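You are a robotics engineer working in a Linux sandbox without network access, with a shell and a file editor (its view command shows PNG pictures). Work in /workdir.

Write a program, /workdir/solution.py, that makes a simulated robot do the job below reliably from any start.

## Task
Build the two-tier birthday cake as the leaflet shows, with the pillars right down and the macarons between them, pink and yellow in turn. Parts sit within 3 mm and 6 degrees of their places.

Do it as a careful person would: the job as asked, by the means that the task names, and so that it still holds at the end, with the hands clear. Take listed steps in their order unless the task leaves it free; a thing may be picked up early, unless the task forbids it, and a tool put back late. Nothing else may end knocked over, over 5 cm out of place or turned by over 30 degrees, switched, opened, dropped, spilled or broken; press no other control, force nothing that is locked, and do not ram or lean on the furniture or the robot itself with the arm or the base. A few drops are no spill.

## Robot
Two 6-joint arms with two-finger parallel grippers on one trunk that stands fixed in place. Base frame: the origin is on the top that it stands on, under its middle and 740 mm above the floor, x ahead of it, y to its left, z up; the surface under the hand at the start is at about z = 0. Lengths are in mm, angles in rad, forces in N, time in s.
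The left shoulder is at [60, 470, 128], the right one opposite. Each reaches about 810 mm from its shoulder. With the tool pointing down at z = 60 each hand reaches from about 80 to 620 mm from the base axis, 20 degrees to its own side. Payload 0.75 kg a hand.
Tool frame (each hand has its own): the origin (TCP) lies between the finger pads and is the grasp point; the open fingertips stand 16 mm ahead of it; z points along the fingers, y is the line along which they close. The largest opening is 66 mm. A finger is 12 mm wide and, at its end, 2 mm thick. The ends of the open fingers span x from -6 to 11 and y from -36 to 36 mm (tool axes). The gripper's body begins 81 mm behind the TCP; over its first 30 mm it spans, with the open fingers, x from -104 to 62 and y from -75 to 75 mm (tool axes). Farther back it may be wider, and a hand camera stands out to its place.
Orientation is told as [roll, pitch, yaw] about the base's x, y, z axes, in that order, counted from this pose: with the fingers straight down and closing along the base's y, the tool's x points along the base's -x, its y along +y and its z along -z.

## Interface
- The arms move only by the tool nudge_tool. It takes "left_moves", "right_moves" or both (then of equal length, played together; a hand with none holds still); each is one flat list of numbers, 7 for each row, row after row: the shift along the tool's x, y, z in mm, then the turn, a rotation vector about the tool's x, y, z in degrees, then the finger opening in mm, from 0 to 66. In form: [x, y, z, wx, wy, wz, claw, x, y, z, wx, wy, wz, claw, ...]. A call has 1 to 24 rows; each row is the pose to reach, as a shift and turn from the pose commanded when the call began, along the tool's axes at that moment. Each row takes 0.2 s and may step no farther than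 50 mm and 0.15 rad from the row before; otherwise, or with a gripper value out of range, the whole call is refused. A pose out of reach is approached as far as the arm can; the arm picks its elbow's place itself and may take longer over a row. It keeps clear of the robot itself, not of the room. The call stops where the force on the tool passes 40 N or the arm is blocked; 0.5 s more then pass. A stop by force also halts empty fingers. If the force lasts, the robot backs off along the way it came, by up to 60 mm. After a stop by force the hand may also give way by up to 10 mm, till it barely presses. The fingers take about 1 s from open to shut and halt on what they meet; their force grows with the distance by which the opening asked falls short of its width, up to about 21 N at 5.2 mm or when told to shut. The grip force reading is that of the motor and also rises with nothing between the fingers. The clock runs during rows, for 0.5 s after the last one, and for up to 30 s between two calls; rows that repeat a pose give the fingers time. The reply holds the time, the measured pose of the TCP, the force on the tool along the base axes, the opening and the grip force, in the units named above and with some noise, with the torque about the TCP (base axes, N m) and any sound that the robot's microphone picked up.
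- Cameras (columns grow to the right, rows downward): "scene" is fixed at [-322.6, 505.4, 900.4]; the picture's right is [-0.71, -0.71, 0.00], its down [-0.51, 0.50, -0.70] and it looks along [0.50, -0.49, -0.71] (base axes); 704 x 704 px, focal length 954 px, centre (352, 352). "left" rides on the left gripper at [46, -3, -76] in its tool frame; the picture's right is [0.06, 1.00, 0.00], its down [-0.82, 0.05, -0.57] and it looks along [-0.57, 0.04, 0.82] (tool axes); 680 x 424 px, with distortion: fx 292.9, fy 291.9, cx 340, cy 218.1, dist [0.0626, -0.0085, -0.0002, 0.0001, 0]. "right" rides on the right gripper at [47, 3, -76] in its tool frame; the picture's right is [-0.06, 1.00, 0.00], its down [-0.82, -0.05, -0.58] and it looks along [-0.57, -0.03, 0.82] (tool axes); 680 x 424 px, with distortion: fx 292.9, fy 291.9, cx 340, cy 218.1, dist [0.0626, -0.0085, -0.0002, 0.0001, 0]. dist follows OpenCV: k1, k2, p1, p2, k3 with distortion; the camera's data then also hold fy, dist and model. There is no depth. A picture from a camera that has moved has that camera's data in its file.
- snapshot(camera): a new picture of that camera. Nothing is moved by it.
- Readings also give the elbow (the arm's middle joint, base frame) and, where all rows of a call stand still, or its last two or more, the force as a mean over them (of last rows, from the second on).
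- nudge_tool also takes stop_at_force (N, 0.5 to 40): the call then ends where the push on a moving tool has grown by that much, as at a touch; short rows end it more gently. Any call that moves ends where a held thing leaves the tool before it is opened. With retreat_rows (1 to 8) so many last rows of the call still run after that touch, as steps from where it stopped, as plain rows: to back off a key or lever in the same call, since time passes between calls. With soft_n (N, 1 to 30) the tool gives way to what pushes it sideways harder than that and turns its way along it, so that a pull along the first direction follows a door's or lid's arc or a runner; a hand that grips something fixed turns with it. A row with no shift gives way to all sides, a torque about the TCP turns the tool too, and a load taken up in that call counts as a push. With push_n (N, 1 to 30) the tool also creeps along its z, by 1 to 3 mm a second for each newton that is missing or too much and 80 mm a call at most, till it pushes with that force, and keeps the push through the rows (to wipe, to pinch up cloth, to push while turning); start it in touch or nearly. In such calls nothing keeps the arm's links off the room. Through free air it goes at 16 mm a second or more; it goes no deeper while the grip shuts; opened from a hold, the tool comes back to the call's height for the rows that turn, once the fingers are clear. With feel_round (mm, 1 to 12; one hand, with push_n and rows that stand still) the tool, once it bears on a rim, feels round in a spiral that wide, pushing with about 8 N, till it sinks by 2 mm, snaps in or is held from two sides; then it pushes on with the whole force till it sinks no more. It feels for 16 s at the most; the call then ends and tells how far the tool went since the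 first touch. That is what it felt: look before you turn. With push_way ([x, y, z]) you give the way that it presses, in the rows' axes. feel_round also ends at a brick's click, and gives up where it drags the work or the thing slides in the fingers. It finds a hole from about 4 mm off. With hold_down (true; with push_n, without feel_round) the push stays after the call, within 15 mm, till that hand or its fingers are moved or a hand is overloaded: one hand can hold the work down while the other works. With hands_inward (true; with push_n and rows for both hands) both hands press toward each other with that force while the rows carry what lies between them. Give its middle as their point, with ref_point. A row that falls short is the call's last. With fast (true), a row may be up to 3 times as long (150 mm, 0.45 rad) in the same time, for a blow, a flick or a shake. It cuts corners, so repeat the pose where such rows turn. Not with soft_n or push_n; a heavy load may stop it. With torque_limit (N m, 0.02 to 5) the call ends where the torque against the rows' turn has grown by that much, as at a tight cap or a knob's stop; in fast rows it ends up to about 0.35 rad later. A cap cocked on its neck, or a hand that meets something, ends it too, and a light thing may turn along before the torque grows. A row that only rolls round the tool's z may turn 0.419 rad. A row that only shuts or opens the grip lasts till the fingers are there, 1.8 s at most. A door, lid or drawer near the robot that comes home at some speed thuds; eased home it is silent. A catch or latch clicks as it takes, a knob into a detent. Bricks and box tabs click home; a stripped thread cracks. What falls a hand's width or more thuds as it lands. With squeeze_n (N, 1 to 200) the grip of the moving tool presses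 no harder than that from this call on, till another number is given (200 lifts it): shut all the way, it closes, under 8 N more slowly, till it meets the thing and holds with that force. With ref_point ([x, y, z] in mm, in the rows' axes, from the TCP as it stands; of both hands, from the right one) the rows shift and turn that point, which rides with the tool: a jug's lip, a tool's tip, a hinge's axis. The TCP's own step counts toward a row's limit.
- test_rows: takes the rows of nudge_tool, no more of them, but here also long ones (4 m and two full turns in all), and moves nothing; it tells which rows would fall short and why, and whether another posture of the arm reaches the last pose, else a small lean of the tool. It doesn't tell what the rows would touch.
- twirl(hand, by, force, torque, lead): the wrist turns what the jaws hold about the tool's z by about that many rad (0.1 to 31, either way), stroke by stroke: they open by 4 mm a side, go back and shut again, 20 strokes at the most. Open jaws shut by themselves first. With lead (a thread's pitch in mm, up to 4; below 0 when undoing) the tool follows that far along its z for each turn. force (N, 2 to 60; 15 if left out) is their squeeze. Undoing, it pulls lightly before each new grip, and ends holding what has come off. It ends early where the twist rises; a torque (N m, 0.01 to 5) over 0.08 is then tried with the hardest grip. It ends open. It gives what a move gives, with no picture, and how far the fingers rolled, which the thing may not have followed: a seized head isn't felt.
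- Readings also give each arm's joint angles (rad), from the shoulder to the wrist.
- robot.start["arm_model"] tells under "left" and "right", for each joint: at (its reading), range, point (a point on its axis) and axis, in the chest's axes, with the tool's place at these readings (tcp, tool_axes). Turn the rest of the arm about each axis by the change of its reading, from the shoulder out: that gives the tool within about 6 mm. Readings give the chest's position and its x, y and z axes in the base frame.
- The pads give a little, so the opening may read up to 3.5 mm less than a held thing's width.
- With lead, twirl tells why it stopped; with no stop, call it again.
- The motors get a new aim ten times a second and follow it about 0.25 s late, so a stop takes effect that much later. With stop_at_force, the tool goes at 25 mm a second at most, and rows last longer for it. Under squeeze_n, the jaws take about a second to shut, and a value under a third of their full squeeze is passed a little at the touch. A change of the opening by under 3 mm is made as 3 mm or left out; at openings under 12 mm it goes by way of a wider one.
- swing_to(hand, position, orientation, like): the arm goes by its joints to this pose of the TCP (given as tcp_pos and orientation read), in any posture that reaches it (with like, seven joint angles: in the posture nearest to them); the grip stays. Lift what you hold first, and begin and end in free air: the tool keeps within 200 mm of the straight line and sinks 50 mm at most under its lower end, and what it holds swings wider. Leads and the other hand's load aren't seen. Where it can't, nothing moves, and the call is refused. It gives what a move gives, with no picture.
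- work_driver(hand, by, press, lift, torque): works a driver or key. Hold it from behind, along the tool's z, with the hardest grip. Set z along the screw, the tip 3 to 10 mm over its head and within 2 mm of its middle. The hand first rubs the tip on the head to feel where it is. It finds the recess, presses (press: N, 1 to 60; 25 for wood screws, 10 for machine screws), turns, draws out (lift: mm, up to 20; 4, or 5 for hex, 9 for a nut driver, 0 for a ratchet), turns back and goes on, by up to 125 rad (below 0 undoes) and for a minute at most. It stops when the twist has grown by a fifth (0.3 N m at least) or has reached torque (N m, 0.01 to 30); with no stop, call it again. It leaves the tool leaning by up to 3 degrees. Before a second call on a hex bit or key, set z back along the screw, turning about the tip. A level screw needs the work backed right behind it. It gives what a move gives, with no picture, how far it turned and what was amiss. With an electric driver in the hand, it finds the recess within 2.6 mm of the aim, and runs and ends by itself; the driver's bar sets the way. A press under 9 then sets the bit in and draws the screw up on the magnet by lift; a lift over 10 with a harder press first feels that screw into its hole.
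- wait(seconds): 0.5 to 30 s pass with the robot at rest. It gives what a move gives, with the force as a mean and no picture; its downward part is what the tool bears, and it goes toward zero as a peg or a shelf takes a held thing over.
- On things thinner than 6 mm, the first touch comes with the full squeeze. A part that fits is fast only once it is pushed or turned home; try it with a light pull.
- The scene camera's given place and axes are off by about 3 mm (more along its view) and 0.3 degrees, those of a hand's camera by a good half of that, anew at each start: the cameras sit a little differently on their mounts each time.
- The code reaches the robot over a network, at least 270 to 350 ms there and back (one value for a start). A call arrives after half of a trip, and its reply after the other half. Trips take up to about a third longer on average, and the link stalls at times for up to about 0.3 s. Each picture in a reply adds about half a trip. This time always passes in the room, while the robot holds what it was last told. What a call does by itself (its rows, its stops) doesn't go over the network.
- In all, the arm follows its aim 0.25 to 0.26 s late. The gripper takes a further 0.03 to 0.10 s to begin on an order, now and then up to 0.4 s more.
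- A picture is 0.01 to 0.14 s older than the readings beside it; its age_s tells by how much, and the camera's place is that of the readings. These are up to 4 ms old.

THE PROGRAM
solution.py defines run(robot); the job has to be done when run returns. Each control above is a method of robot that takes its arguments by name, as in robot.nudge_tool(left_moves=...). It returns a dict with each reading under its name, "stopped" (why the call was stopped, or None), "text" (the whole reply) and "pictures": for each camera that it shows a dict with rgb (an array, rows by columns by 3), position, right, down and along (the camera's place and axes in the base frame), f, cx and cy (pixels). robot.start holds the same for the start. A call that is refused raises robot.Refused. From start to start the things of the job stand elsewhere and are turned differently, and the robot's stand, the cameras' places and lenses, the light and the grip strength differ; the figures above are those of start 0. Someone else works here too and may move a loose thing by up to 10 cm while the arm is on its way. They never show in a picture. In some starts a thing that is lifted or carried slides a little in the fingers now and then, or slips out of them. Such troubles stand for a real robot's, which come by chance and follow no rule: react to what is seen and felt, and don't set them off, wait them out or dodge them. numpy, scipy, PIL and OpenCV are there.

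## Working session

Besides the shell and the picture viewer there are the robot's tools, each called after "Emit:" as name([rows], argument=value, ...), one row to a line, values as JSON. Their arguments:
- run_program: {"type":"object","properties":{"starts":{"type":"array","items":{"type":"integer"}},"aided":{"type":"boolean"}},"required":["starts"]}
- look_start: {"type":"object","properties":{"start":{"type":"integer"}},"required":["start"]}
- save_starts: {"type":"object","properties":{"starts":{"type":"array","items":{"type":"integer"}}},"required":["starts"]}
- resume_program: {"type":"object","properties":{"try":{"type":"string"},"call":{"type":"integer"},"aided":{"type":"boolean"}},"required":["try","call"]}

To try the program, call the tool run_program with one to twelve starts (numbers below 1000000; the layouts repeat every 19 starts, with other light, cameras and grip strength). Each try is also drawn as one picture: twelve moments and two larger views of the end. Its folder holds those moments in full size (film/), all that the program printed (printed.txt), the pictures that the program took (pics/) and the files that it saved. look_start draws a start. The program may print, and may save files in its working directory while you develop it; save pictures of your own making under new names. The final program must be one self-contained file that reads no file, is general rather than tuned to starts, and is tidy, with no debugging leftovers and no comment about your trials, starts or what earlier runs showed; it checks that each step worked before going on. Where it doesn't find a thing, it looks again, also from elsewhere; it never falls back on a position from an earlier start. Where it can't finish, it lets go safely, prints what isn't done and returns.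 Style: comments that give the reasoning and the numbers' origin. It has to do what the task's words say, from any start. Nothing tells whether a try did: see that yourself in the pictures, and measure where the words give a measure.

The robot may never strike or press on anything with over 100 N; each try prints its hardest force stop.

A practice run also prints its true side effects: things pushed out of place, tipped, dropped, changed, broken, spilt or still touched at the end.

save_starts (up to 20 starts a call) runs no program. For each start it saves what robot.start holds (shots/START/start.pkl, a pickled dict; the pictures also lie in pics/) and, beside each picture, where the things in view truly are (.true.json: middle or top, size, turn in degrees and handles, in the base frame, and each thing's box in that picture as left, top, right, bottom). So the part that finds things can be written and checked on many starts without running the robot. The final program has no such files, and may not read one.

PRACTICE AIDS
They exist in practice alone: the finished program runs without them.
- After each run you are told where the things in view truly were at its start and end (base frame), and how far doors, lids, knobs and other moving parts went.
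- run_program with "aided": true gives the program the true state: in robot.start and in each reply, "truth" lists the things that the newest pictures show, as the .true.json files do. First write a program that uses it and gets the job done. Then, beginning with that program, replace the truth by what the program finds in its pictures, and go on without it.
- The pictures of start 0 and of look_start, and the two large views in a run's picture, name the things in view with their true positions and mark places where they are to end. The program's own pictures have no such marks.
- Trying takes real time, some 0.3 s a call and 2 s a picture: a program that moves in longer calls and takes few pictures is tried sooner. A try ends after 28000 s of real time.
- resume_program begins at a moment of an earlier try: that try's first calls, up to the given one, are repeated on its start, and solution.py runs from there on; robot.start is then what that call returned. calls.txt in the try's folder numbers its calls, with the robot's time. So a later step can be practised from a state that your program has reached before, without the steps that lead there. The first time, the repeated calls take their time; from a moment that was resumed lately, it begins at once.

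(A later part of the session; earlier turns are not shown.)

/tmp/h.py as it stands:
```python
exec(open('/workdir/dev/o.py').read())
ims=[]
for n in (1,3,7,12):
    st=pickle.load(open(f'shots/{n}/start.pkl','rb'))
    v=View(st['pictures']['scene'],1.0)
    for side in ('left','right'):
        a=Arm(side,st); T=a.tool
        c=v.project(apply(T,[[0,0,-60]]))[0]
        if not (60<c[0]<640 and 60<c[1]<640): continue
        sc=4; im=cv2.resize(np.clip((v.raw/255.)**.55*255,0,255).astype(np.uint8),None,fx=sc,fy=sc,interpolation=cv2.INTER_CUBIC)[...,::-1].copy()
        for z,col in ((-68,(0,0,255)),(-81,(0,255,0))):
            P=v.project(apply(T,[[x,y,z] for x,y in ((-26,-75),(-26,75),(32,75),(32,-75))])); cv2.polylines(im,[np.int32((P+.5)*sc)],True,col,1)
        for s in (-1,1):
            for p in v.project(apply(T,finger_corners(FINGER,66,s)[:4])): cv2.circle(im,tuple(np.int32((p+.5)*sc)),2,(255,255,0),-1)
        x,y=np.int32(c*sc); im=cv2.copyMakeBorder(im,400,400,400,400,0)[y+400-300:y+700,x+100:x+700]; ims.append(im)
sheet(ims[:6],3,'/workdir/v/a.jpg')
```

```bash
cd /workdir; sed -n 98,142p src/70_skills.py; grep -n 'PICK tier' runs/071_start112/dbg.txt; grep -v '~~MOVED\|~~TEXT' runs/071_start112/dbg.txt | grep -A40 'PICK tier' | grep -v '      test\|   cand' | cut -c1-200 | head -80
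```

```text
            views = [self.look(eye, arm) for eye in eyes]
            # Far from the cake an arm may be 1.5 mm higher or lower than is thought; that must not pass for distance.
            views[0].error.cov[:3, :3] += np.outer(arm.tool[2, :3], arm.tool[2, :3]) * 1.5 ** 2
            dbg('      close', record(self, views, [thing, *(other for other in group if other is not thing)]))
            if best_agreement(self.measure(views, group), thing) < BORNE_OUT:
                self.move(arm, backed(arm.tool, max(STAND_OFF - way, 1)))
                raise Trouble(f"the {thing.shape.name} is not where it was")
        tool = taking(thing, grip)
        self.move(arm, tool, step=8.0)
        miss = self.settle(arm, tool, PAD, sideways=1.2, upright=1.5, tries=6)
        dbg('   around', miss, self.robot.near(thing))
        if length(miss) > 3.5:
            self.move(arm, backed(tool, STAND_OFF))
            raise Trouble(f"the fingers do not get around the {thing.shape.name}")

    def holds(self, arm, shape):
        return LEAST_GAP * shape.width < arm.read_gap < shape.width + 4

    def shut_on(self, arm, thing, squeeze):
        opening = arm.opening
        self.grip(arm, 0, squeeze_n=squeeze)
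        if not self.holds(arm, thing.shape):
            dbg('   shut at', arm.read_gap)
            self.grip(arm, opening)
            self.move(arm, backed(arm.tool, STAND_OFF), step=12.0)
            raise Trouble(f"the fingers did not get the {thing.shape.name}")
        # The pads have pushed it to their middle.
        local = inverse(arm.tool) @ thing.frame()
        aside = apply(local, apply(inverse(local), PAD) * UP)[1]
        thing.put(arm.tool @ shifted(local, [0, -aside, 0]), arm)
        arm.held, arm.hold = thing, (thing.local, AS_GRIPPED)

    def let_go(self, arm, holder=None):
        """Opens the fingers and draws them back; the part stays with its new holder."""
        thing, arm.held = arm.held, None
        if thing.holder is arm:
            thing.put(thing.frame(), holder)
        self.grip(arm, thing.shape.width + PLAY)
        self.move(arm, backed(arm.tool, OFF_THE_PLATE if thing.shape is TIER else STAND_OFF), step=12.0)

    def note_slip(self, arm, views):
        """Tries whether the part fits the pictures clearly better at a clearly different spot in the fingers."""
        def trial(local, spread, reaches):
            tally = self.match(views, [in_hand(arm, local, spread)], reaches)
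            for view in views:
431:PICK tier right 4.842684637868237 77.32210301517776 0.9999999999999998 call 360 680.5
PICK tier right 4.842684637868237 77.32210301517776 0.9999999999999998 call 360 680.5
      close rec070.pkl
      fit069 top tier 0.88
      close rec071.pkl
      fit070 top tier 0.85
   around [-0.37  0.31  0.55] TRUE [437.0, -202.0, 69.0] tilt 0 yaw -103.0 est-true [ 5.6 -0.7  4. ]
   held droop 0.0 gap 5.9 gf 6.2
      gauge rec072.pkl 
      hyp SLIPPED 0.62
      fit071 top tier 0.58
      slip [ 5.1  -5.97  0.53] [ 5.47 -0.27 -1.44] gap 5.9
   seen droop 5.4 squash 0.376 TRUE [439.0, -206.0, 119.0] tilt 10 yaw -104.0 est-true [ 8.8 -1.7 -1.7]
   held droop 0.0 gap 5.9 gf 5.9
   held droop 0.0 gap 5.9 gf 6.7
   held droop 0.0 gap 5.9 gf 5.8
   held droop 0.0 gap 5.9 gf 6.5
   held droop 0.0 gap 5.9 gf 6.3
   held droop 0.0 gap 5.9 gf 6.1
   held droop 0.0 gap 5.9 gf 6.1
      gauge rec073.pkl 
      hyp SLIPPED 0.61
      fit072 top tier 0.56 large cake 0.73 pillar 0.00 pillar 0.35 pillar 0.93 pillar 0.73
      slip [-4.8  -1.33 -1.78] [-0.37 -0.19 -0.59] gap 5.9
   miss [ 5.2  17.41  0.64] agree 0.56 0.73 TRUE [304.0, 53.0, 164.0] tilt 4 yaw -105.0 est-true [ 5.6 -1.9 -1.6]
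      gauge rec074.pkl 
      hyp  0.57
      fit073 top tier 0.59 large cake 0.66 pillar 0.00 pillar 0.30 pillar 0.91 pillar 1.00
      slip [-0.62  0.32  0.22] [-0.2   0.   -0.18] gap 5.9
   miss [ 0.95 10.68  0.52] agree 0.59 0.66 TRUE [310.0, 51.0, 157.0] tilt 5 yaw -105.0 est-true [ 4.9 -0.8 -1.3]
   lowered 3.0 [ 0.93 -0.37  0.44] [-0.4, 1.2, -2.3] TRUE [310.0, 51.0, 150.0] tilt 5 yaw -105.0 est-true [ 5.2 -1.8 -1.4]
   lowered 1.0 [ 0.01 -0.16  1.83] [1.1, 0.0, -2.9] TRUE [309.0, 51.0, 149.0] tilt 5 yaw -104.0 est-true [ 5.1 -1.6 -1.1]
      gauge rec075.pkl 
      hyp  0.63
      fit074 top tier 0.62 large cake 0.66 pillar 0.00 pillar 0.00 pillar 0.93 pillar 0.60
      slip [ 0.16  0.04 -0.07] [ 0.09 -0.15  0.51] gap 5.9
   miss [0.35 1.94 0.53] agree 0.62 0.66 TRUE [308.0, 51.0, 147.0] tilt 5 yaw -104.0 est-true [ 5.7 -1.4 -0.1]
      check rec076.pkl
      fit075 large cake 0.72 top tier 0.72
   seated top tier [  0.28  -3.91 120.08] [-1.25  0.11 -0.39] squash 0.177 agree 0.72 0.72 TRUE [310.0, 47.0, 141.0] tilt 1 yaw -105.0 est-true [ 3.7 -0.9  2.1]
=== STEP 9 call 408 t 778.6 real 1152 cpu 87
   choice 5.2 
```

```bash
cd /workdir; cat dev/e35.py; cat dev/tr.py; cat dev/full.py; cat src/20_arm.py | sed -n 120,322p
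```

```text
def run(robot):
    R=Spy(robot); S=Builder(R)
    def state(tag):
        T=R.truth
        dbg('STATE',tag,'tier',[(t['centre'],t['tilt'],t['yaw']) for t in T.get('small white cake',[])],'riser',[(t['centre'],t['tilt']) for t in T.get('steel riser ring',[])],'known',S.tier in S.things,'squash %.3f'%S.tier.error.value[6],R.near(S.tier))
    take=S.take; trace=[]; lim=[0]
    nudge=R.__getattr__('nudge_tool')
    def nn(**k):
        if 'squeeze_n' in k: lim[0]=k['squeeze_n']
        return nudge(**k)
    R.nudge_tool=nn
    def logged(reply):
        out=take(reply)
        for a in S.arms:
            if a.opening<20: trace.append('%s%s:%.1f/%.1f%s'%('' if trace and trace[-1][1]==lim[0] else '|L%.1f '%lim[0],'%.0f'%a.tool[2,3],a.read_gap,a.squeeze,'!'*bool(reply['stopped']))); trace[-1]=(trace[-1],lim[0])
        return out
    S.take=logged
    def flush(tag): dbg('TRACE',tag,' '.join(t for t,_ in trace)); trace.clear()
    try:
        for arm in S.arms: S.anchor(arm)
        for arm in S.arms: S.rest(arm)
        for arm in S.arms: S.grip(arm,0); dbg('strength',arm.side,arm.squeeze); S.grip(arm,66)
        trace.clear()
        S.get_bearings(); S.steps=S.read_leaflet(); S.step=step=S.steps[8]; state('start')
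        for trial in range(2):
            dbg('TRIAL',trial)
            try:
                seat=seat_on(step.base,step.seat); arm=S.pick_tier(seat); flush('pick'); t=R.truth['small white cake'][0]; h=(np.array(t['centre'])-arm.tool[:3,3])@unit(arm.tool[:3,2]*[1,1,0]); a=np.radians(t['tilt'])
                dbg('TRACE depth true %.1f seen %.1f tilt %d squash %.2f'%(88-(h-11.25*np.sin(a))/np.cos(a),16-apply(S.tier.local,apply(inverse(S.tier.local),[0,0,0])*[0,0,0]+[0,0,7.75])[2]+72,t['tilt'],S.tier.error.value[6]))
                S.rest(S.other(arm),priority=False)
                goal=shifted(nearest(spun(TIER,seat),S.tier.frame()),UP*(8+HOVER))@inverse(S.tier.local)
                way=high_way(arm.tool,goal,S.droop)
                S.carry(arm,*way); S.carry(arm,goal); state('over'); flush('carry'); S.put_back(arm); flush('back')
            except Trouble as t:
                flush('trouble'); dbg('!!! SETBACK',trial,t)
            S.recover()
            for arm in S.arms:
                if arm.held: S.put_back(arm); S.recover()
            state('after'); dbg(keep(S))
    except Exception: dbg(traceback.format_exc()); print(traceback.format_exc()[-500:])
    dbg('END call',R.n,'t',R.t,keep(S))
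import sys,re,glob
for d in sorted(glob.glob('/workdir/runs/%s_*'%sys.argv[1])):
    L=open(d+'/dbg.txt').read().split('\n'); print('##',d[-3:],[l.split()[-1] for l in L if l.startswith('strength right')]); n=0
    for l in L:
        if 'SETBACK' in l: print('  ',l)
        if not l.startswith('TRACE'): continue
        w=re.sub(r'\b\d+:','',l).replace('|L','L').replace('.0,',',').replace('.0]',']').split()[1:]
        if w[0]=='back': print('   back',' '.join(w[-2:]))
        elif w[0]=='carry': print('   carry',w[-1])
        elif w[0]=='cyc':
            n+=1
            if n<=int(sys.argv[2]): print('   ',' '.join(w[2:]))
        else: print('  ',' '.join(w))
        if n>=int(sys.argv[2]) and len(sys.argv)>3: break
SETBACKS=4
def run(robot):
    R=Spy(robot); S=Builder(R)
    try: S.build(); S.leave()
    except Exception: dbg(traceback.format_exc()); print(traceback.format_exc()[-500:])
    dbg('END call',R.n,'t',R.t,keep(S))
        own = [view for view in views if view.arm is self]
        return own[0].tool if own else self.tool

    @property
    def camera(self):
        """The camera's true pose in the tool's frame."""
        return self.mount @ small(self.calibration.value[11:])

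    def solve(self, goal, seed, model=None):
        """Joint angles near the seed that bring the tool to the goal, or as near as they can."""
        angles = np.array(seed, float)
        weight = np.array([1, 1, 1, 200, 200, 200.0])
        for _ in range(30):
            tool, points, lines = (model or self.truly)(angles)
            miss = np.r_[goal[:3, 3] - tool[:3, 3], turn_of(goal[:3, :3] @ tool[:3, :3].T)] * weight
            if length(miss) < 0.02:
                break
            slope = np.vstack([np.cross(lines, tool[:3, 3] - points).T, lines.T]) * weight[:, None]
            step = np.linalg.solve(slope.T @ slope + np.eye(6), slope.T @ miss)
            angles = np.clip(angles + step * min(1, 0.4 / np.abs(step).max()), *self.limits.T)
        return angles

    def posture(self, goal):
        """The joint angles, elbow up, for a pose of the tool, in closed form; None where the arm is not at ease."""
        wrist = apply(goal, self.wrist) - self.shoulder - self.stand
        upper, fore = self.points[2] - self.shoulder, self.points[4] - self.points[2]
        if not 150 < length(wrist) < length(upper) + length(fore) or length(wrist[:2]) < 70:
            return None
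        bend = np.arccos((wrist @ wrist - upper @ upper - fore @ fore) / (2 * length(upper) * length(fore)))
        steps = np.zeros(6)
        steps[0] = angle_about(self.axes[0], upper + fore, wrist)
        steps[2] = bend - angle_about(self.axes[2], upper, fore)
        swing, elbow = turn(self.axes[0] * steps[0]), turn(self.axes[2] * steps[2])
        steps[1] = angle_about(self.axes[1], upper + elbow @ fore, swing.T @ wrist)
        rest = (swing @ turn(self.axes[1] * steps[1]) @ elbow).T @ goal[:3, :3] @ self.home[:3, :3].T
        steps[4] = np.arccos(np.clip(self.axes[3] @ rest @ self.axes[5], -1, 1)) - self.zero[4]
        pitch = turn(self.axes[4] * steps[4])
        steps[3] = angle_about(self.axes[3], pitch @ self.axes[5], rest @ self.axes[5])
        rest = (turn(self.axes[3] * steps[3]) @ pitch).T @ rest
        steps[5] = angle_about(self.axes[5], self.axes[4], rest @ self.axes[4])
        angles = wrap(self.zero + steps)
        angles -= self.offsets(angles)
        return angles if self.at_ease(angles) else None

    def at_ease(self, angles, margin=0.12):
        """Clear of the joints' ends, and of a straight elbow or wrist, where joints swing wildly."""
        inside = (angles > self.limits[:, 0] + margin) & (angles < self.limits[:, 1] - margin)
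        return inside.all() and angles[2] > LEAST_ELBOW + margin and angles[4] > LEAST_WRIST + margin

    def own_gap(self, angles):
        """The hand's way to where the robot may halt it before its own foot and upper arm; sizes from test_rows."""
        if angles[2] < FOLDED_ELBOW:
            return np.inf
        tool, points, _ = self.chain(angles)
        balls = moved(tool, np.vstack([HAND_BALLS * [1, 1, 1, 1.4], hand_balls(WIDE_OPEN)[::9]]))
        foot = outside(np.linalg.norm(balls[:, :2] - self.shoulder[:2], axis=1) - 116, balls[:, 2] - 100)
        upper_arm = cdist(balls[:, :3], np.linspace(points[1], points[2], 12)).min(axis=1) - 60
        return (np.minimum(foot, upper_arm) - balls[:, 3]).min()

    def line(self, corners, seed=None):
        """The postures along straight lines through these poses, from the seed's posture on."""
        postures = [self.angles if seed is None else seed]
        start = self.truly(postures[0])[0]
        for end in corners:
            count = int(span(start, end) / 20) + 1
            for k in range(count):
                postures.append(self.solve(between(start, end, (k + 1) / count), postures[-1]))
            start = end
        return postures

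    def paced(self, postures, step):
        """Postures along a way, the tool at most `step` mm on from each to the next, easing in and out."""
        fine = np.vstack([postures[0]] + [np.linspace(a, b, int(np.abs(b - a).max() / 0.1) + 2)[1:]
                                          for a, b in zip(postures, postures[1:])])
        tools = [self.chain(angles)[0] for angles in fine]
        legs = np.maximum([span(a, b) for a, b in zip(tools, tools[1:])], 180 * np.abs(np.diff(fine, axis=0)).max(1))
        marks = np.r_[0, np.cumsum(legs + 1e-6)]
        count = int(np.ceil(marks[-1] / step))
        speeds = np.r_[0.5, np.ones(count - 1), 0.6, 0.25] if count > 1 else np.ones(1 + (marks[-1] > 5))
        ways = np.cumsum(speeds) / speeds.sum() * marks[-1]
        return np.transpose([np.interp(ways, marks, column) for column in fine.T])

    def lead(self, angles, way):
        """How far the command has to be ahead of these angles for a joint that moves this way."""
        learned = np.where(way > 0, self.learned[1], np.where(way < 0, self.learned[0], self.learned.mean(0)))
        return FRICTION * way - SAG * self.load(angles) + learned

    def commands(self, postures):
        """The joint commands under which the arm goes through these postures."""
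        aim, way = self.angles.copy(), self.way.copy()
        # A joint that goes on the same way keeps the lead that it has now: if it stuck short of
        # its last aim, it is thereby pushed harder.
        rest = np.clip(self.command - aim - self.lead(aim, way),
                       -0.6 * FRICTION - 0.004 * (way < 0), 0.6 * FRICTION + 0.004 * (way >= 0))
        result = []
        for wanted in postures:
            step = wanted - aim
            moves = np.abs(step) > DEAD_BAND
            rest = np.where(moves & (np.sign(step) != way), 0.0, rest * np.exp(-np.abs(step) / 0.2))
            way, aim = np.where(moves, np.sign(step), way), np.where(moves, wanted, aim)
            result.append(aim + self.lead(aim, way) + rest)
        return result, way

    def learn(self, before):
        """After a free move: note how much lead the joints that did move have turned out to need."""
        miss = self.command - self.angles - self.lead(self.angles, self.way)
        for j in np.flatnonzero(np.abs(self.angles - before) > 0.006):
            self.learned[int(self.way[j] > 0), j] += 0.3 * np.clip(miss[j], -FRICTION[j], FRICTION[j])


def given_pose(picture):
    return pose(picture["position"], squared_up(np.transpose([picture["right"], picture["down"], picture["along"]])))


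def span(start, end):
    """The way between two poses in mm; a turn counts as the arc of a point 280 mm out."""
    return max(length(end[:3, 3] - start[:3, 3]), 280 * length(turn_of(inverse(start) @ end)))


class Body:
    """Both arms: turns true poses into rows, and pictures into views."""

    def __init__(self, robot):
        self.robot = robot
        self.left, self.right = self.arms = Arm("left", robot.start), Arm("right", robot.start)

    def other(self, arm):
        return self.right if arm is self.left else self.left

    def take(self, reply):
        for arm in self.arms:
            arm.read(reply)
        return reply

    def anchor(self, arm):
        """Rows count from the commanded pose, which no reading tells; a swing to the spot sets it."""
        arm.way = np.zeros(6)
        arm.command = arm.angles + arm.lead(arm.angles, arm.way)
        goal = arm.chain(arm.command)[0]
        orientation = Rotation.from_matrix(goal[:3, :3] @ FINGERS_DOWN).as_euler("xyz")
        try:
            self.take(self.robot.swing_to(hand=arm.side, position=goal[:3, 3].tolist(), orientation=orientation.tolist(),
                                          like=np.insert(arm.angles, 2, 0.0).tolist()))
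        except self.robot.Refused:
            # It refuses in touch with things. After a stop there, the robot counts from the measured pose.
            arm.command = arm.angles.copy()

    def play(self, arm, commands, **options):
        """Sends an arm's joint commands as rows. Returns whether they ran to the end."""
        rows = [arm.command]
        for command in commands:
            # A row may step 50 mm and 0.15 rad at most.
            jump = inverse(arm.chain(rows[-1])[0]) @ arm.chain(command)[0]
            parts = int(max(length(jump[:3, 3]) / 46, length(turn_of(jump)) / 0.138)) + 1
            rows += list(np.linspace(rows[-1], command, parts + 1)[1:])
        for batch in np.array_split(rows[1:], -(-len(rows[1:]) // 24)):
            shifts = [inverse(arm.chain(arm.command)[0]) @ arm.chain(row)[0] for row in batch]
            moves = [float(v) for shift in shifts for v in (*shift[:3, 3], *np.degrees(turn_of(shift)), arm.opening)]
            reply = self.take(self.robot.nudge_tool(**{arm.side + "_moves": moves}, **options))
            arm.command = batch[-1]
            sagged = arm.chain(arm.command - arm.lead(arm.angles, np.zeros(6)))[0]
            if reply["stopped"] or "out of reach" in reply["text"] or span(arm.read_pose, sagged) > ASTRAY:
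                dbg('   STOPPED', reply['stopped'], self.robot.n)
                self.anchor(arm)
                return False
        return True

    def follow(self, arm, legs, **options):
        """Takes an arm along legs of (postures, mm a row). Returns whether it ran to the end."""
        before = arm.angles
        plan, arm.way = arm.commands(np.vstack([arm.paced(*leg) for leg in legs]))
        if not self.play(arm, plan, **options):
            return False
        arm.learn(before)
        return True

    def move(self, arm, *corners, step=25.0, **options):
        """Takes the true tool along straight lines through these poses."""
        return self.follow(arm, [(arm.line(corners), step)], **options)

    def settle(self, arm, goal, point=(0, 0, 0), sideways=0.8, upright=2.0, tries=5):
        """Corrects until a point of the tool is this near to its place. Returns what is left."""
        for attempt in range(tries + 1):
            miss = apply(goal, point) - apply(arm.tool, point)
            if attempt == tries or (length(miss[:2]) <= sideways and abs(miss[2]) <= upright):
                return miss
            self.move(arm, goal, step=12.0)

    def grip(self, arm, opening, **options):
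        """Works the fingers alone. A limit on their squeeze lasts until another is given."""
        arm.opening = opening
        self.play(arm, [arm.command], **options)

    def look(self, arm, worker=None):
        """A view with the robot masked out. To the working hand, its work is nearer than the other arm."""
        picture = self.robot.snapshot(camera=arm.side)["pictures"][arm.side]
        arm.note_mount(picture)
        view = View(picture, arm)
        for body in arm_bodies(arm, True) + ([] if arm is worker else arm_bodies(self.other(arm), False)):
            view.cover(body)
        return view
```

```bash
cd /workdir; sed -n 360,392p runs/071_start112/calls.txt | cut -c1-260; sed -n 431,450p runs/071_start112/dbg.txt | cut -c1-300; sed -n 1,80p dev/spy.py 2>/dev/null; ls dev
```

```text
360 680.9 s snapshot
361 687.4 s nudge_tool
362 691.7 s nudge_tool
363 692.7 s nudge_tool
364 693.1 s snapshot
365 693.6 s snapshot
366 695.8 s nudge_tool
367 696.1 s snapshot
368 696.6 s snapshot
369 699.0 s nudge_tool
370 700.3 s nudge_tool
371 702.1 s nudge_tool
372 706.4 s nudge_tool
373 707.8 s nudge_tool
374 709.6 s wait
375 713.1 s nudge_tool
376 715.9 s nudge_tool
377 719.7 s nudge_tool
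378 722.9 s nudge_tool
379 725.7 s nudge_tool
380 729.1 s nudge_tool
381 732.6 s nudge_tool
382 736.1 s nudge_tool
383 737.1 s nudge_tool
384 737.5 s snapshot
385 738.0 s snapshot
386 743.0 s nudge_tool
387 745.0 s nudge_tool
388 747.3 s nudge_tool
389 750.1 s nudge_tool
390 753.0 s nudge_tool
391 755.9 s nudge_tool
392 758.7 s nudge_tool
PICK tier right 4.842684637868237 77.32210301517776 0.9999999999999998 call 360 680.5
      close rec070.pkl
      fit069 top tier 0.88
      close rec071.pkl
      fit070 top tier 0.85
   around [-0.37  0.31  0.55] TRUE [437.0, -202.0, 69.0] tilt 0 yaw -103.0 est-true [ 5.6 -0.7  4. ]
   held droop 0.0 gap 5.9 gf 6.2
      gauge rec072.pkl 
      hyp SLIPPED 0.62
      fit071 top tier 0.58
      slip [ 5.1  -5.97  0.53] [ 5.47 -0.27 -1.44] gap 5.9
   seen droop 5.4 squash 0.376 TRUE [439.0, -206.0, 119.0] tilt 10 yaw -104.0 est-true [ 8.8 -1.7 -1.7]
   ~~MOVED small white cake [ 438. -207.  158.] by 39 call 386
   held droop 0.0 gap 5.9 gf 5.9
   ~~MOVED small white cake [ 438. -208.  201.] by 43 call 387
   held droop 0.0 gap 5.9 gf 6.7
   ~~MOVED small white cake [ 405. -144.  201.] by 72 call 388
   held droop 0.0 gap 5.9 gf 5.8
   ~~MOVED small white cake [372. -80. 200.] by 72 call 389
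   held droop 0.0 gap 5.9 gf 6.5
a1.py
a10.py
a11.py
a12.py
a13.py
a14.py
a15.py
a16.py
a17.py
a18.py
a19.py
a2.py
a20.py
a3.py
a4.py
a5.py
a6.py
a60.py
a7.py
a8.py
a9.py
ana.py
arg.txt
b1.py
b2.py
b3.py
b4.py
b5.py
b6.py
b7.py
b8.py
bench.py
bshow.py
c1.py
c2.py
cb.py
crop.py
cyc.py
cyc2.py
dry.py
dry2.py
dry3.py
dry4.py
dry5.py
dry6.py
dry_041.txt
dry_a.txt
dry_b.txt
dv.py
e1.py
e10.py
e11.py
e12.py
e2.py
e20.py
e21.py
e22.py
e23.py
e24.py
e25.py
e26.py
e27.py
e28.py
e29.py
e3.py
e30.py
e31.py
e32.py
e33.py
e34.py
e35.py
e36.py
e4.py
e5.py
e6.py
e7.py
e8.py
e9.py
f1.py
f2.py
f3.py
f4.py
f5.py
f6.py
f7.py
f8.py
fits.py
full.py
g1.py
g2.py
h.py
h1.py
h2.py
h3.py
h4.py
lay.py
lint.py
mont.py
o.py
res.py
resid.py
resume.txt
show.sh
sq.sh
src_031
src_032
src_033
src_035
src_041
src_049
src_064
src_067
src_071
sub.py
sv.py
t0.py
t1.py
t2.py
tlog.py
tr.py
verdict.py
w.py
w1.py
w2.py
xlib.py
```

```bash
cd /workdir; ls runs/071_start112 | grep -v '^p[0-9]\|^fit\|^rec' | head -40; cat dev/res.py dev/resume.txt; cat dev/xlib.py; cat build.sh; grep '=== STEP' runs/071_start112/dbg.txt
```

```text
calls.txt
dbg.txt
film
film.png
pics
printed.txt
solution.py
st052.pkl
st091.pkl
st123.pkl
st156.pkl
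st201.pkl
st226.pkl
st254.pkl
st285.pkl
st312.pkl
st322.pkl
st348.pkl
st360.pkl
st408.pkl
st439.pkl
st469.pkl
st496.pkl
st524.pkl
st551.pkl
st579.pkl
st622.pkl
st693.pkl
st745.pkl
st797.pkl
def run(robot):
    R=Spy(robot); path,mode=open('/workdir/dev/resume.txt').read().split()[:2]; S=load(path); S.robot=R; S.take(robot.start) if 'left_tcp_pos' in robot.start else None
    try:
        if mode=='work':
            try: S.work()
            except Trouble as t: dbg('!!! SETBACK',t); S.setbacks.append(S.step); S.build()
        else: S.build()
        S.leave()
    except Exception: dbg(traceback.format_exc()); print(traceback.format_exc()[-500:])
    dbg('END call',R.n,'t',R.t,keep(S))
012_start3 8 14 251
import numpy as np, pickle, time, os
from scipy.spatial.transform import Rotation as Rot
R0=np.diag([-1.,1,-1])
def Rof(o): return Rot.from_euler('xyz',o).as_matrix()@R0
def oof(R): return Rot.from_matrix(R@R0).as_euler('xyz')
def Rz(a): return Rot.from_euler('z',a,degrees=True).as_matrix()
def Ry(a): return Rot.from_euler('y',a,degrees=True).as_matrix()
def Rx(a): return Rot.from_euler('x',a,degrees=True).as_matrix()
CAM={'left':np.array([46,-3,-76.]),'right':np.array([47,3,-76.])}
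class X:
    def __init__(s,robot):
        s.r=robot; s.last=robot.start; s.cmd={}; s.op={h:robot.start[h+'_opening'] for h in('left','right')}; s.log=[]
    def swing(s,h,p,R,like=None):
        kw={} if like is None else {'like':list(like)}
        s.last=s.r.swing_to(hand=h,position=[float(x) for x in p],orientation=[float(x) for x in oof(R)],**kw)
        s.cmd[h]=(np.array(p,float),R); s.pr(h,'swing')
    def pr(s,h,tag):
        l=s.last;p,R=s.cmd[h]
        s.log.append({**{k:v for k,v in l.items() if k not in('truth','pictures')},'cmd':dict(s.cmd),'tag':tag,'hand':h})
        print(tag,h,'t',l['time_s'],'cmd',p.round(1),oof(R).round(3),'dp',(np.array(l[h+'_tcp_pos'])-p).round(1),'dr',np.degrees(Rot.from_matrix(Rof(l[h+'_orientation'])@R.T).as_rotvec()).round(2),'F',l[h+'_contact_force'],'op',l[h+'_opening'],l[h+'_gripper_force'],l['stopped'],file=open('dbg.txt','a'))
    def rows(s,h,p,R,op,step,hold):
        p0,Ra=s.cmd[h]; d=Ra.T@(np.array(p,float)-p0); w=Rot.from_matrix(Ra.T@R).as_rotvec()
        n=max(1,int(np.ceil(max(np.linalg.norm(d)/step,np.linalg.norm(w)/0.14))))
        return [[*(d*min(k,n)/n),*np.degrees(w*min(k,n)/n),op] for k in range(1,n+1+hold)]
    def go(s,h,p,R=None,op=None,step=35,hold=0,**kw):
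        if R is None: R=s.cmd[h][1]
        if op is not None: s.op[h]=op
        rows=s.rows(h,p,R,s.op[h],step,hold)
        if len(rows)>24:
            p0,Ra=s.cmd[h]
            s.go(h,(p0+p)/2,Ra@Rot.from_rotvec(Rot.from_matrix(Ra.T@R).as_rotvec()/2).as_matrix(),None,step,0,**kw)
            return s.go(h,p,R,None,step,hold,**kw)
        s.last=s.r.nudge_tool(**{h+'_moves':[float(x) for r in rows for x in r]},**kw)
        s.cmd[h]=(np.array(p,float),R); s.pr(h,'go'); return s.last
    def snap(s,c,tag=''):
        t=time.time(); o=s.r.snapshot(camera=c); o=dict(o); o['tag']=tag; o['cam']=c; o['cmd']=dict(s.cmd); s.log.append(o); return o
    def save(s): pickle.dump(s.log,open('log.pkl','wb'))
#!/bin/sh
# build.sh            -> final solution.py from src (dbg lines stripped)
# build.sh dev/x.py   -> src + dev harness + experiment
cd /workdir
if [ -z "$1" ]; then cat src/*.py | grep -v '^ *dbg(' > solution.py; else cat src/*.py dev/h.py "$@" > solution.py; fi
python3 -c "import ast;ast.parse(open('/workdir/solution.py').read())" && wc -l solution.py
=== STEP 0 call 52 t 110.1 real 270 cpu 41
=== STEP 1 call 91 t 196.2 real 381 cpu 46
=== STEP 2 call 123 t 247.8 real 453 cpu 49
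=== STEP 3 call 156 t 301.9 real 521 cpu 53
=== STEP 4 call 201 t 364.0 real 604 cpu 58
=== STEP 5 call 226 t 405.4 real 665 cpu 62
=== STEP 6 call 254 t 465.6 real 738 cpu 65
=== STEP 7 call 285 t 529.1 real 819 cpu 69
=== STEP 8 call 312 t 575.6 real 889 cpu 73
=== STEP 5 call 322 t 600.1 real 916 cpu 75
=== STEP 8 call 348 t 645.1 real 978 cpu 79
=== STEP 8 call 360 t 680.5 real 1012 cpu 82
=== STEP 9 call 408 t 778.6 real 1152 cpu 87
=== STEP 9 call 439 t 830.1 real 1213 cpu 91
=== STEP 9 call 469 t 876.0 real 1270 cpu 95
=== STEP 9 call 496 t 918.6 real 1323 cpu 98
=== STEP 9 call 524 t 960.7 real 1375 cpu 101
=== STEP 9 call 551 t 1003.0 real 1425 cpu 105
=== STEP 10 call 579 t 1046.7 real 1472 cpu 108
=== STEP 10 call 622 t 1115.7 real 1542 cpu 113
=== STEP 10 call 693 t 1254.4 real 1682 cpu 131
=== STEP 10 call 745 t 1369.1 real 1799 cpu 148
```

```bash
cd /workdir; grep -v '      test\|   cand' runs/071_start112/dbg.txt | sed -n '/=== STEP 8 call 312/,/PICK tier right 4.84/p' | cut -c1-220; cat dev/h.py
```

```text
=== STEP 8 call 312 t 575.6 real 889 cpu 73
      check rec061.pkl
      fit060 large cake 0.89 pillar 0.93 pillar 0.99 pillar 0.96 pillar 0.97 pink macaron 0.97 yellow macaron 0.98 yellow macaron 0.92 pink macaron 0.91
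   seated pillar [ 40.14 -40.15  12.28] [-0.04 -0.44 -0.  ] squash 0.000 agree 0.93 0.89 TRUE [338.0, 1.0, 67.0] tilt 0 yaw -75.0 est-true [ 6.1 -0.6  0.3]
   seated pillar [39.68 39.4  12.58] [ 0.09 -0.2  -0.  ] squash 0.000 agree 0.99 0.89 TRUE [359.0, 78.0, 67.0] tilt 0 yaw -30.0 est-true [ 5.2 -0.8  0.6]
   seated pillar [-38.71 -40.49  12.17] [-0.38 -0.56  0.  ] squash -0.000 agree 0.96 0.89 TRUE [262.0, 22.0, 67.0] tilt 0 yaw -30.0 est-true [ 5.8 -1.4  0.2]
   seated pillar [-39.53  40.13  12.51] [ 0.31 -0.34 -0.  ] squash 0.000 agree 0.97 0.89 TRUE [282.0, 99.0, 67.0] tilt 0 yaw -90.0 est-true [ 5.7 -1.   0.5]
   seated pink macaron [-0.02 71.   70.46] [-1.42  0.53 -0.  ] squash 0.000 agree 0.97 0.89 TRUE [329.0, 119.0, 81.0] tilt 0 yaw -168.0 est-true [ 5.3 -0.8 -0. ]
   seated yellow macaron [70.05 -0.51 70.51] [-0.26 -0.4   0.02] squash 0.000 agree 0.98 0.89 TRUE [378.0, 32.0, 81.0] tilt 0 yaw -132.0 est-true [ 5.5 -1.1 -0. ]
   seated yellow macaron [-71.66  -0.69  70.37] [-1.07  0.77 -0.02] squash 0.000 agree 0.92 0.89 TRUE [241.0, 68.0, 81.0] tilt 0 yaw -3.0 est-true [ 5.7 -0.9 -0.1]
   seated pink macaron [  0.84 -72.7   70.4 ] [-0.4  -1.29  0.01] squash -0.000 agree 0.91 0.89 TRUE [292.0, -20.0, 81.0] tilt 0 yaw -163.0 est-true [ 6.  -1.1 -0.1]
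=== STEP 5 call 322 t 600.1 real 916 cpu 75
   choice 3.6 
PICK yellow macaron left h14/-20 call 322 600.1
      close rec062.pkl
      fit061 yellow macaron 1.00
      close rec063.pkl
      fit062 yellow macaron 1.00
      close rec064.pkl
      fit063 yellow macaron 1.00
   around [-0.49  0.21 -0.14] TRUE [378.0, 32.0, 81.0] tilt 0 yaw -132.0 est-true [6.6 0.1 0. ]
      gauge rec065.pkl 
      hyp  0.90
      fit064 yellow macaron 0.92
      slip [ 0.27 -0.75  0.17] [ 0.04 -0.01  0.03] gap 34.8
   ~~MOVED yellow macaron [380.  32. 179.] by 4 call 335
      high 0.93 [0.32 0.63]
   ~~MOVED yellow macaron [379.  31.  93.] by 5 call 337
      gauge rec066.pkl 
      hyp  0.75
      fit065 yellow macaron 0.73 large cake 0.81 pillar 0.96 pillar 0.93 pillar 0.87 pillar 0.00
      slip [ 0.23 -0.7  -0.67] [ 0.   -0.07  0.03] gap 34.8
   miss [ 1.31 11.35  0.22] agree 0.73 0.81 TRUE [379.0, 31.0, 92.0] tilt 1 yaw -132.0 est-true [ 5.7 -0.6 -0.2]
      gauge rec067.pkl 
      hyp  0.66
      fit066 yellow macaron 0.75 large cake 0.82 pillar 0.96 pillar 0.96 pillar 0.82 pillar 0.00
      slip [ 0.17 -0.72 -0.77] [-0.07 -0.02  0.  ] gap 34.8
   miss [0.37 3.04 0.21] agree 0.75 0.82 TRUE [380.0, 32.0, 84.0] tilt 0 yaw -132.0 est-true [ 6.2 -1.  -0.5]
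      check rec068.pkl
      fit067 large cake 0.82 yellow macaron 1.00
   seated yellow macaron [71.82 -0.03 69.99] [-1.97 -0.32 -0.  ] squash 0.000 agree 1.00 0.82 TRUE [380.0, 32.0, 81.0] tilt 0 yaw -132.0 est-true [ 5.5 -0.7 -0.5]
=== STEP 8 call 348 t 645.1 real 978 cpu 79
      check rec069.pkl
      fit068 large cake 0.89 pillar 0.95 pillar 1.00 pillar 0.94 pillar 0.97 pink macaron 0.97 yellow macaron 0.99 yellow macaron 0.93 pink macaron 0.93
   seated pillar [ 40.14 -40.07  12.12] [ 0.01 -0.38 -0.  ] squash 0.000 agree 0.95 0.89 TRUE [338.0, 1.0, 67.0] tilt 0 yaw -75.0 est-true [ 6.1 -0.5  0.1]
   seated pillar [39.61 39.35 12.41] [ 0.03 -0.14 -0.  ] squash 0.000 agree 1.00 0.89 TRUE [359.0, 78.0, 67.0] tilt 0 yaw -30.0 est-true [ 5.2 -0.7  0.4]
   seated pillar [-38.61 -40.38  11.92] [-0.24 -0.6   0.  ] squash 0.000 agree 0.94 0.89 TRUE [262.0, 22.0, 67.0] tilt 0 yaw -30.0 est-true [ 5.8 -1.2 -0.1]
   seated pillar [-39.53  40.11  12.4 ] [ 0.34 -0.35 -0.  ] squash 0.000 agree 0.97 0.89 TRUE [282.0, 99.0, 67.0] tilt 0 yaw -90.0 est-true [ 5.7 -0.8  0.4]
   seated pink macaron [-0.07 70.8  70.33] [-2.24  0.64 -0.01] squash 0.000 agree 0.97 0.89 TRUE [329.0, 119.0, 81.0] tilt 0 yaw -168.0 est-true [ 5.3 -0.7 -0.2]
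   seated yellow macaron [71.76 -0.09 70.5 ] [-1.52 -0.08  0.01] squash 0.000 agree 0.99 0.89 TRUE [380.0, 32.0, 81.0] tilt 0 yaw -132.0 est-true [ 5.3 -0.8 -0. ]
   seated yellow macaron [-71.61  -0.91  70.28] [-1.6   0.68 -0.03] squash 0.000 agree 0.93 0.89 TRUE [241.0, 68.0, 81.0] tilt 0 yaw -3.0 est-true [ 5.7 -0.7 -0.2]
   seated pink macaron [  0.99 -72.78  70.21] [-0.63 -1.36  0.01] squash -0.000 agree 0.93 0.89 TRUE [292.0, -20.0, 81.0] tilt 0 yaw -163.0 est-true [ 6.  -0.9 -0.3]
=== STEP 8 call 360 t 680.5 real 1012 cpu 82
PICK tier right 4.842684637868237 77.32210301517776 0.9999999999999998 call 360 680.5
# ---- dev harness ----
import pickle, time, traceback, os, re
COUNT={'white cake pillar':4,'red candle':4,'pink macaron':2,'yellow macaron':2}
PICS={}
np.set_printoptions(suppress=True,linewidth=220,precision=2)
def dbg(*a):
    with open('dbg.txt','a') as f: print(*a,file=f)
class Spy:
    """wraps robot: keeps all replies and truth"""
    def __init__(s,r): s.r=r; s.start=r.start; s.Refused=r.Refused; s.truth={}; s.all={}; s.hands={}; s.seen={}; s.log=[]; s.t=0; s.note(r.start); s.n=0
    def note(s,o):
        names={t['name'] for t in o.get('truth',[])}
        for n in names:
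            new=[t for t in o['truth'] if t['name']==n]
            for t in new:
                old=s.all.setdefault(n,[]); c=np.array(t['centre'],float)
                near=min([length(c-u) for u in old] or [0])
                hands=min([length(c-h) for h in s.hands.values()] or [999])
                if near>3 and hands>75 and (len(old)>=COUNT.get(n,1)): dbg('   ~~MOVED',n,c,'by %.0f'%near,'call',getattr(s,'n',0))
                if near>3 or not old: old.append(c)
            s.truth[n]=new
        for k in ('left','right'):
            if k+'_tcp_pos' in o: s.hands[k]=np.array(o[k+'_tcp_pos'])
        for l in o.get('text','').split('\n'):
            if l and not l.startswith(('time_s','left_','right_','chest','truth')):
                key=re.sub(r'[-\d.]+','#',l)[:60]
                if s.seen.get(key,0)<3: dbg('   ~~TEXT',getattr(s,'n',0),l[:300])
                s.seen[key]=s.seen.get(key,0)+1
        s.t=o.get('time_s',s.t)
    def near(s,thing):
        nm={'pillar':'white cake pillar','candle':'red candle','star':'gold star topper','top tier':'small white cake'}.get(thing.shape.name,thing.shape.name)
        T=s.truth.get(nm)
        if not T: return ''
        c=apply(thing.frame(),[0,0,getattr(thing.shape,'long',38 if nm[0]=='s' else 21)/2]); t=min(T,key=lambda t:length(np.array(t['centre'])-c))
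        return 'TRUE %s tilt %s yaw %s est-true %s'%(t['centre'],t['tilt'],t['yaw'],np.round(c-t['centre'],1))
    def __getattr__(s,n):
        f=getattr(s.r,n)
        def g(**k):
            o=f(**k); s.note(o); s.n+=1; s.last=o
            if n=='snapshot':
                rgb=o['pictures'][k['camera']]['rgb']; nm='p%04d.png'%s.n; cv2.imwrite(nm,rgb[...,::-1],[16,1]); PICS[id(rgb)]=(nm,rgb)
                while len(PICS)>40: PICS.pop(next(iter(PICS)))
            return o
        return g
def eye(arm,target,dist,yaw,lean,pixel=(340,130)):
    ax=tool_axes(yaw,lean); cam=arm.camera
    ray=cam[:3,:3]@unit([(pixel[0]-340)/292,(pixel[1]-218)/292,1])
    return pose(np.array(target)-ax@(cam[:3,3]+ray*dist),ax)
def rep(B,arm,goal,tag):
    T=arm.tool
    dbg('%-10s %s t%.1f miss'%(tag,arm.side[0],B.robot.t),T[:3,3]-goal[:3,3],np.degrees(turn_of(T[:3,:3]@goal[:3,:3].T)),'dq',(arm.angles-arm.solve(goal,arm.angles))*1e3,'q',arm.angles,'gap',arm.gap)
def table_gain(view):
    px=view.raw[:130].reshape(-1,3).astype(float)
    return px
def dump(obj,name):
    class P(pickle.Pickler):
        def persistent_id(s,o):
            if isinstance(o,type) and globals().get(o.__name__) is o and o.__module__==Unknown.__module__: return o.__name__
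            if isinstance(o,Spy) or type(o).__name__=='function' and '<locals>' in o.__qualname__: return 'None'
            if isinstance(o,np.ndarray) and id(o) in PICS: return 'pic:'+PICS[id(o)][0]
            if isinstance(o,np.ndarray) and o.dtype==np.float32 and o.ndim==3 and o.shape[0]==424: return 'None'
            if isinstance(o,np.ndarray) and o.dtype==np.uint8 and o.shape==(424,680): return ('mask',cv2.imencode('.png',o)[1].tobytes())
            if isinstance(o,Shape) and SHAPES.get(o.name) is o: return 'shape:'+o.name
            if type(o).__name__=='Robot': return 'None'
    with open(name,'wb') as f: P(f).dump(obj)
def load(name):
    class U(pickle.Unpickler):
        def persistent_load(s,n):
            if isinstance(n,tuple): return cv2.imdecode(np.frombuffer(n[1],np.uint8),0)
            if n.startswith('pic:'): return cv2.imread(os.path.dirname(name)+'/'+n[4:])[...,::-1].copy()
            return SHAPES.get(n[6:]) if n.startswith("shape:") else globals().get(n)
    with open(name,'rb') as f: return U(f).load()

SHAPES={s.name:s for s in [*globals().values(),*MACARONS.values()] if isinstance(s,Shape)}
LOG=[]
_fit=fit
_measure=Scene.measure
def _logged(S,views,things,*a,**k):
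    ta=_measure(S,views,things,*a,**k)
    try:
        ims=[]; room=Room(list(dict.fromkeys(S.things+things)))
        for v in views if SAVE_FITS else []:
            im=np.clip(v.rgb,0,255).astype(np.uint8)[...,::-1].copy(); im=cv2.resize(im,None,fx=1.5,fy=1.5,interpolation=cv2.INTER_CUBIC)
            for t in things:
                fr=t.drawn(views); pts,nr,num=outline(v,t.pieces,fr)
                if len(pts): ok=room.in_sight(v.camera[:3,3],apply(fr,pts),t); pts,nr,num=pts[ok],nr[ok],num[ok]
                if not len(pts): continue
                px=v.project(apply(fr,pts)); e,g=seek_edges(v,px,nr,np.array([t.pieces[n][0] for n in num]),2)
                for p,q,ok in zip(px,e,g): cv2.circle(im,tuple(int(u) for u in np.round((p+.5)*1.5-.5)),1,(0,255,0) if ok and np.linalg.norm(p-q)<1.3 else (0,0,255),-1)
            cs,_=cv2.findContours(cv2.resize(v.blocked,im.shape[1::-1],interpolation=cv2.INTER_NEAREST),cv2.RETR_LIST,cv2.CHAIN_APPROX_SIMPLE); cv2.drawContours(im,cs,-1,(255,255,0),1)
            ims.append(im)
        if ims:
            LOG.append(0); cv2.imwrite('fit%03d.jpg'%len(LOG),np.hstack(ims),[1,80]); dbg('      fit%03d'%len(LOG),' '.join('%s %.2f'%(t.shape.name,agreement(ta,t)) for t in things))
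    except Exception: dbg(traceback.format_exc())
    return ta
Scene.measure=_logged
SAVE_FITS=True
T0=time.time()
def keep(S):
    dump(S,'st%03d.pkl'%S.robot.n); return 'real %.0f cpu %.0f'%(time.time()-T0,time.process_time())

RECS=[]
def record(S,views,things):
    RECS.append(0); nm='rec%03d.pkl'%len(RECS); dump((S,views,things,dict(S.robot.truth)),nm); return nm

def gname(g):
    p=apply(g,PAD); h=g[:2,1]
    return 'h%.0f/%.0f%s'%(p[2],np.degrees(np.arctan2(-g[2,0],-g[2,2])),'s' if abs(h[0])>.9 else '')
```

```bash
cd /workdir; cat src/80_job.py
```

```text
# ------------------------------------------------------------------------------------------------
# The job
# ------------------------------------------------------------------------------------------------

SETBACKS = 14
STOPOVER = 5.0        # mm of clearance that it is worth to set a part down twice
# A part may be 3 mm and 6 degrees off. At first only two thirds of that is let pass, since the
# measuring errs too; a part that has been set more than once has to pass with more.
LEEWAYS = (0.66, 0.66, 0.8, 0.9, 1.0)


class Step:
    """One part of the leaflet's steps: what goes where on which cake."""

    def __init__(self, shape, base, place, spin=0.0):
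        self.shape, self.base, self.seat = shape, base, pose(place - UP * shape.spike, about_z(spin))
        self.part, self.tries = None, 0

    @property
    def done(self):
        if self.part is None or self.part.holder is not self.base:
            return False
        sideways, rise, angle = mismatch(self.part, self.part.frame(), seat_on(self.base, self.seat))
        leeway = LEEWAYS[min(self.tries, len(LEEWAYS) - 1)]
        # A part in a hole, or on the pillars, can only be right or far off; a macaron can lie anywhere.
        if self.shape.spike:
            return max(sideways, rise) < 5 and angle < 6 * max(leeway, self.shape is not STAR)
        return sideways < 3 * leeway and rise < 5 and angle < 6


class Builder(Handler):
    def __init__(self, robot):
        super().__init__(robot)
        self.steps, self.step = [], None
        self.setbacks = []       # the step at which each of them came

    def read_leaflet(self):
        """Pillars, macarons, top tier, star, candles. Of like parts the far ones go first, while the way is free."""
        def far_first(places, arm):
            return sorted(places, key=lambda place: -length(apply(self.cake.frame(), place) - arm.shoulder))

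        steps = [Step(PILLAR, self.cake, hole) for hole in far_first(PILLAR_HOLES, self.left)]
        for place in far_first(ring(MACARON_RING, CAKE_TOP, 4), self.right):
            steps.append(Step(MACARONS["pink" if abs(place[1]) > 1 else "yellow"], self.cake, place))
        steps.append(Step(TIER, self.cake, UP * (CAKE_TOP - PILLAR.spike + PILLAR.long + TIER.spike)))
        steps.append(Step(STAR, self.tier, STAR_HOLE, np.pi / 2))
        return steps + [Step(CANDLE, self.tier, CANDLE_HOLES[k]) for k in (0, 3, 1, 2)]

    def next_step(self):
        """The first that is not done. What is under the top tier is out of reach once that is on."""
        if any(arm.held for arm in self.arms):
            return self.step
        steps = [step for step in self.steps if step.base is self.tier or self.tier.holder is not self.cake]
        return next((step for step in steps if not step.done and step.tries <= len(LEEWAYS)), None)

    def stopovers(self, step):
        """Where a part can wait for another grip: the star turned in its hole, other parts in a free seat."""
        if step.shape is STAR:
            return [step.seat @ pose(axes=about_z(spin)) for spin in np.radians([90, 60, 120, 30, 150])]
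        return [other.seat for other in self.steps if other.shape is step.shape and other is not step and not other.done]

    def plan(self, step):
        """The part, the arm, the tool's pose and the seat to go to: its own, or a stopover if that is much easier."""
        placed = [other.part for other in self.steps if other.done]
        parts = [thing for thing in self.things if thing.shape is step.shape and thing not in placed]
        if not parts or step.base not in self.things:
            raise Trouble(f"a {step.shape.name} or its place is not to be seen")
        # A part that is on the cake but not in its place would be in the way.
        parts = [part for part in parts if part.holder is step.base] or parts
        score, choice = self.choose_pick(parts, seat_on(step.base, step.seat))
        found = (score, choice and (*choice, step.seat))
        for seat in self.stopovers(step):
            if found[0] < ENOUGH_GAP - 2 - STOPOVER:
                waiting = Thing(step.shape, seat_on(step.base, seat), step.base)
                onward = self.choose_pick([waiting], seat_on(step.base, step.seat), found[0] + STOPOVER, parts)[0]
                score, choice = self.choose_pick(parts, waiting.frame(), found[0] + STOPOVER) if onward > NONE[0] else NONE
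                found = best([found, (min(score, onward) - STOPOVER, choice and (*choice, seat))])
        if found[1] is None:
            raise Trouble(f"neither hand can bring a {step.shape.name} to its place")
        dbg('   choice %.1f' % found[0], 'STOPOVER' * (found[1][3] is not step.seat))
        return found[1]

    def do(self, step):
        arm, seat = next((arm for arm in self.arms if arm.held), None), step.seat
        if arm is None and step.shape is TIER:
            arm = self.pick_tier(seat_on(step.base, seat))
        elif arm is None:
            thing, arm, tool, seat = self.plan(step)
            dbg('PICK', thing.shape.name, arm.side, gname(inverse(thing.frame()) @ tool), 'call', self.robot.n, self.robot.t)
            self.pick(arm, thing, tool)
        if step.shape is not TIER:
            seats = (seat for seat in [seat, step.seat] + self.stopovers(step)
                     if best_setting(arm, self.room(), step.shape, seat_on(step.base, seat), inverse(arm.held.local)) is not NONE)
            seat = next(seats, None)
        if seat is None:
            self.lay_aside(arm)
            raise Trouble(f"the {step.shape.name} cannot be set down as it is held")
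        for other in self.steps:
            other.part = arm.held if other is step else None if other.part is arm.held else other.part
        self.set_down(arm, step.base, seat)
        step.tries += 1
        self.left.shunned, self.right.shunned = [], []

    def inspect(self, base):
        parts = [step.part for step in self.steps if step.base is base]
        top = base.place + UP * (CAKE_TOP + 60 if base is self.cake else TIER_TOP + 100)
        self.check_seats(self.circle(top, ((-0.8, 0.6), (0.8, 0.6)), (190, 240, 290)), base, [part for part in parts if part])

    def work(self):
        """Does the steps in their order, with a look at all that is done before the top tier and at the end."""
        inspected = False
        while True:
            self.step = step = self.next_step()
            dbg('=== STEP', step and self.steps.index(step), 'call', self.robot.n, 't', self.robot.t, keep(self))
            if not inspected and (step is None or step.shape is TIER and self.tier.holder is None):
                self.inspect(self.tier if step is None else self.cake)
                inspected = True
            elif step is None:
                return
            else:
                self.do(step)
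                inspected = False

    def recover(self):
        """After a setback: feels what the hands still hold, and looks at everything anew."""
        self.take(self.robot.wait(seconds=0.5))
        for arm in self.arms:
            if arm.held and arm.read_gap < LEAST_GAP * arm.held.shape.width:
                self.things.remove(arm.held)
                arm.held.put(NOWHERE)
                arm.held = None
        for arm in self.arms:
            if arm.held and (self.setbacks.count(self.step) > 2 or droop_in(arm) > MOST_DROOP):
                self.lay_aside(arm)
            if not arm.held:
                self.rest(arm)
                arm.opening = WIDE_OPEN
        self.take_stock(self.survey())

    def build(self):
        while len(self.setbacks) < SETBACKS:
            try:
                if self.steps:
                    self.recover()
                else:
                    for arm in self.arms:
                        self.anchor(arm)
                    for arm in self.arms:
                        self.rest(arm)
                    self.get_bearings()
                    self.steps = self.read_leaflet()
                return self.work()
            except (Trouble, self.robot.Refused) as trouble:
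                print(f"Setback: {trouble}")
                dbg('!!! SETBACK', trouble, 'call', self.robot.n, 't', self.robot.t)
                self.setbacks.append(self.step)
                for arm in self.arms:
                    arm.shunned.append(arm.tool)

    def leave(self):
        """Lets go of what is still held, takes the hands away and tells what is not done."""
        for arm in self.arms:
            try:
                if arm.held:
                    self.lay_aside(arm)
                self.rest(arm)
            except (Trouble, self.robot.Refused) as trouble:
                print(f"The {arm.side} hand is not clear: {trouble}")
        undone = [step.shape.name for step in self.steps if not step.done] if self.steps else ["everything"]
        print("Not done: " + ", ".join(undone) if undone else "The cake is built.")


def run(robot):
    builder = Builder(robot)
    builder.build()
    builder.leave()
```

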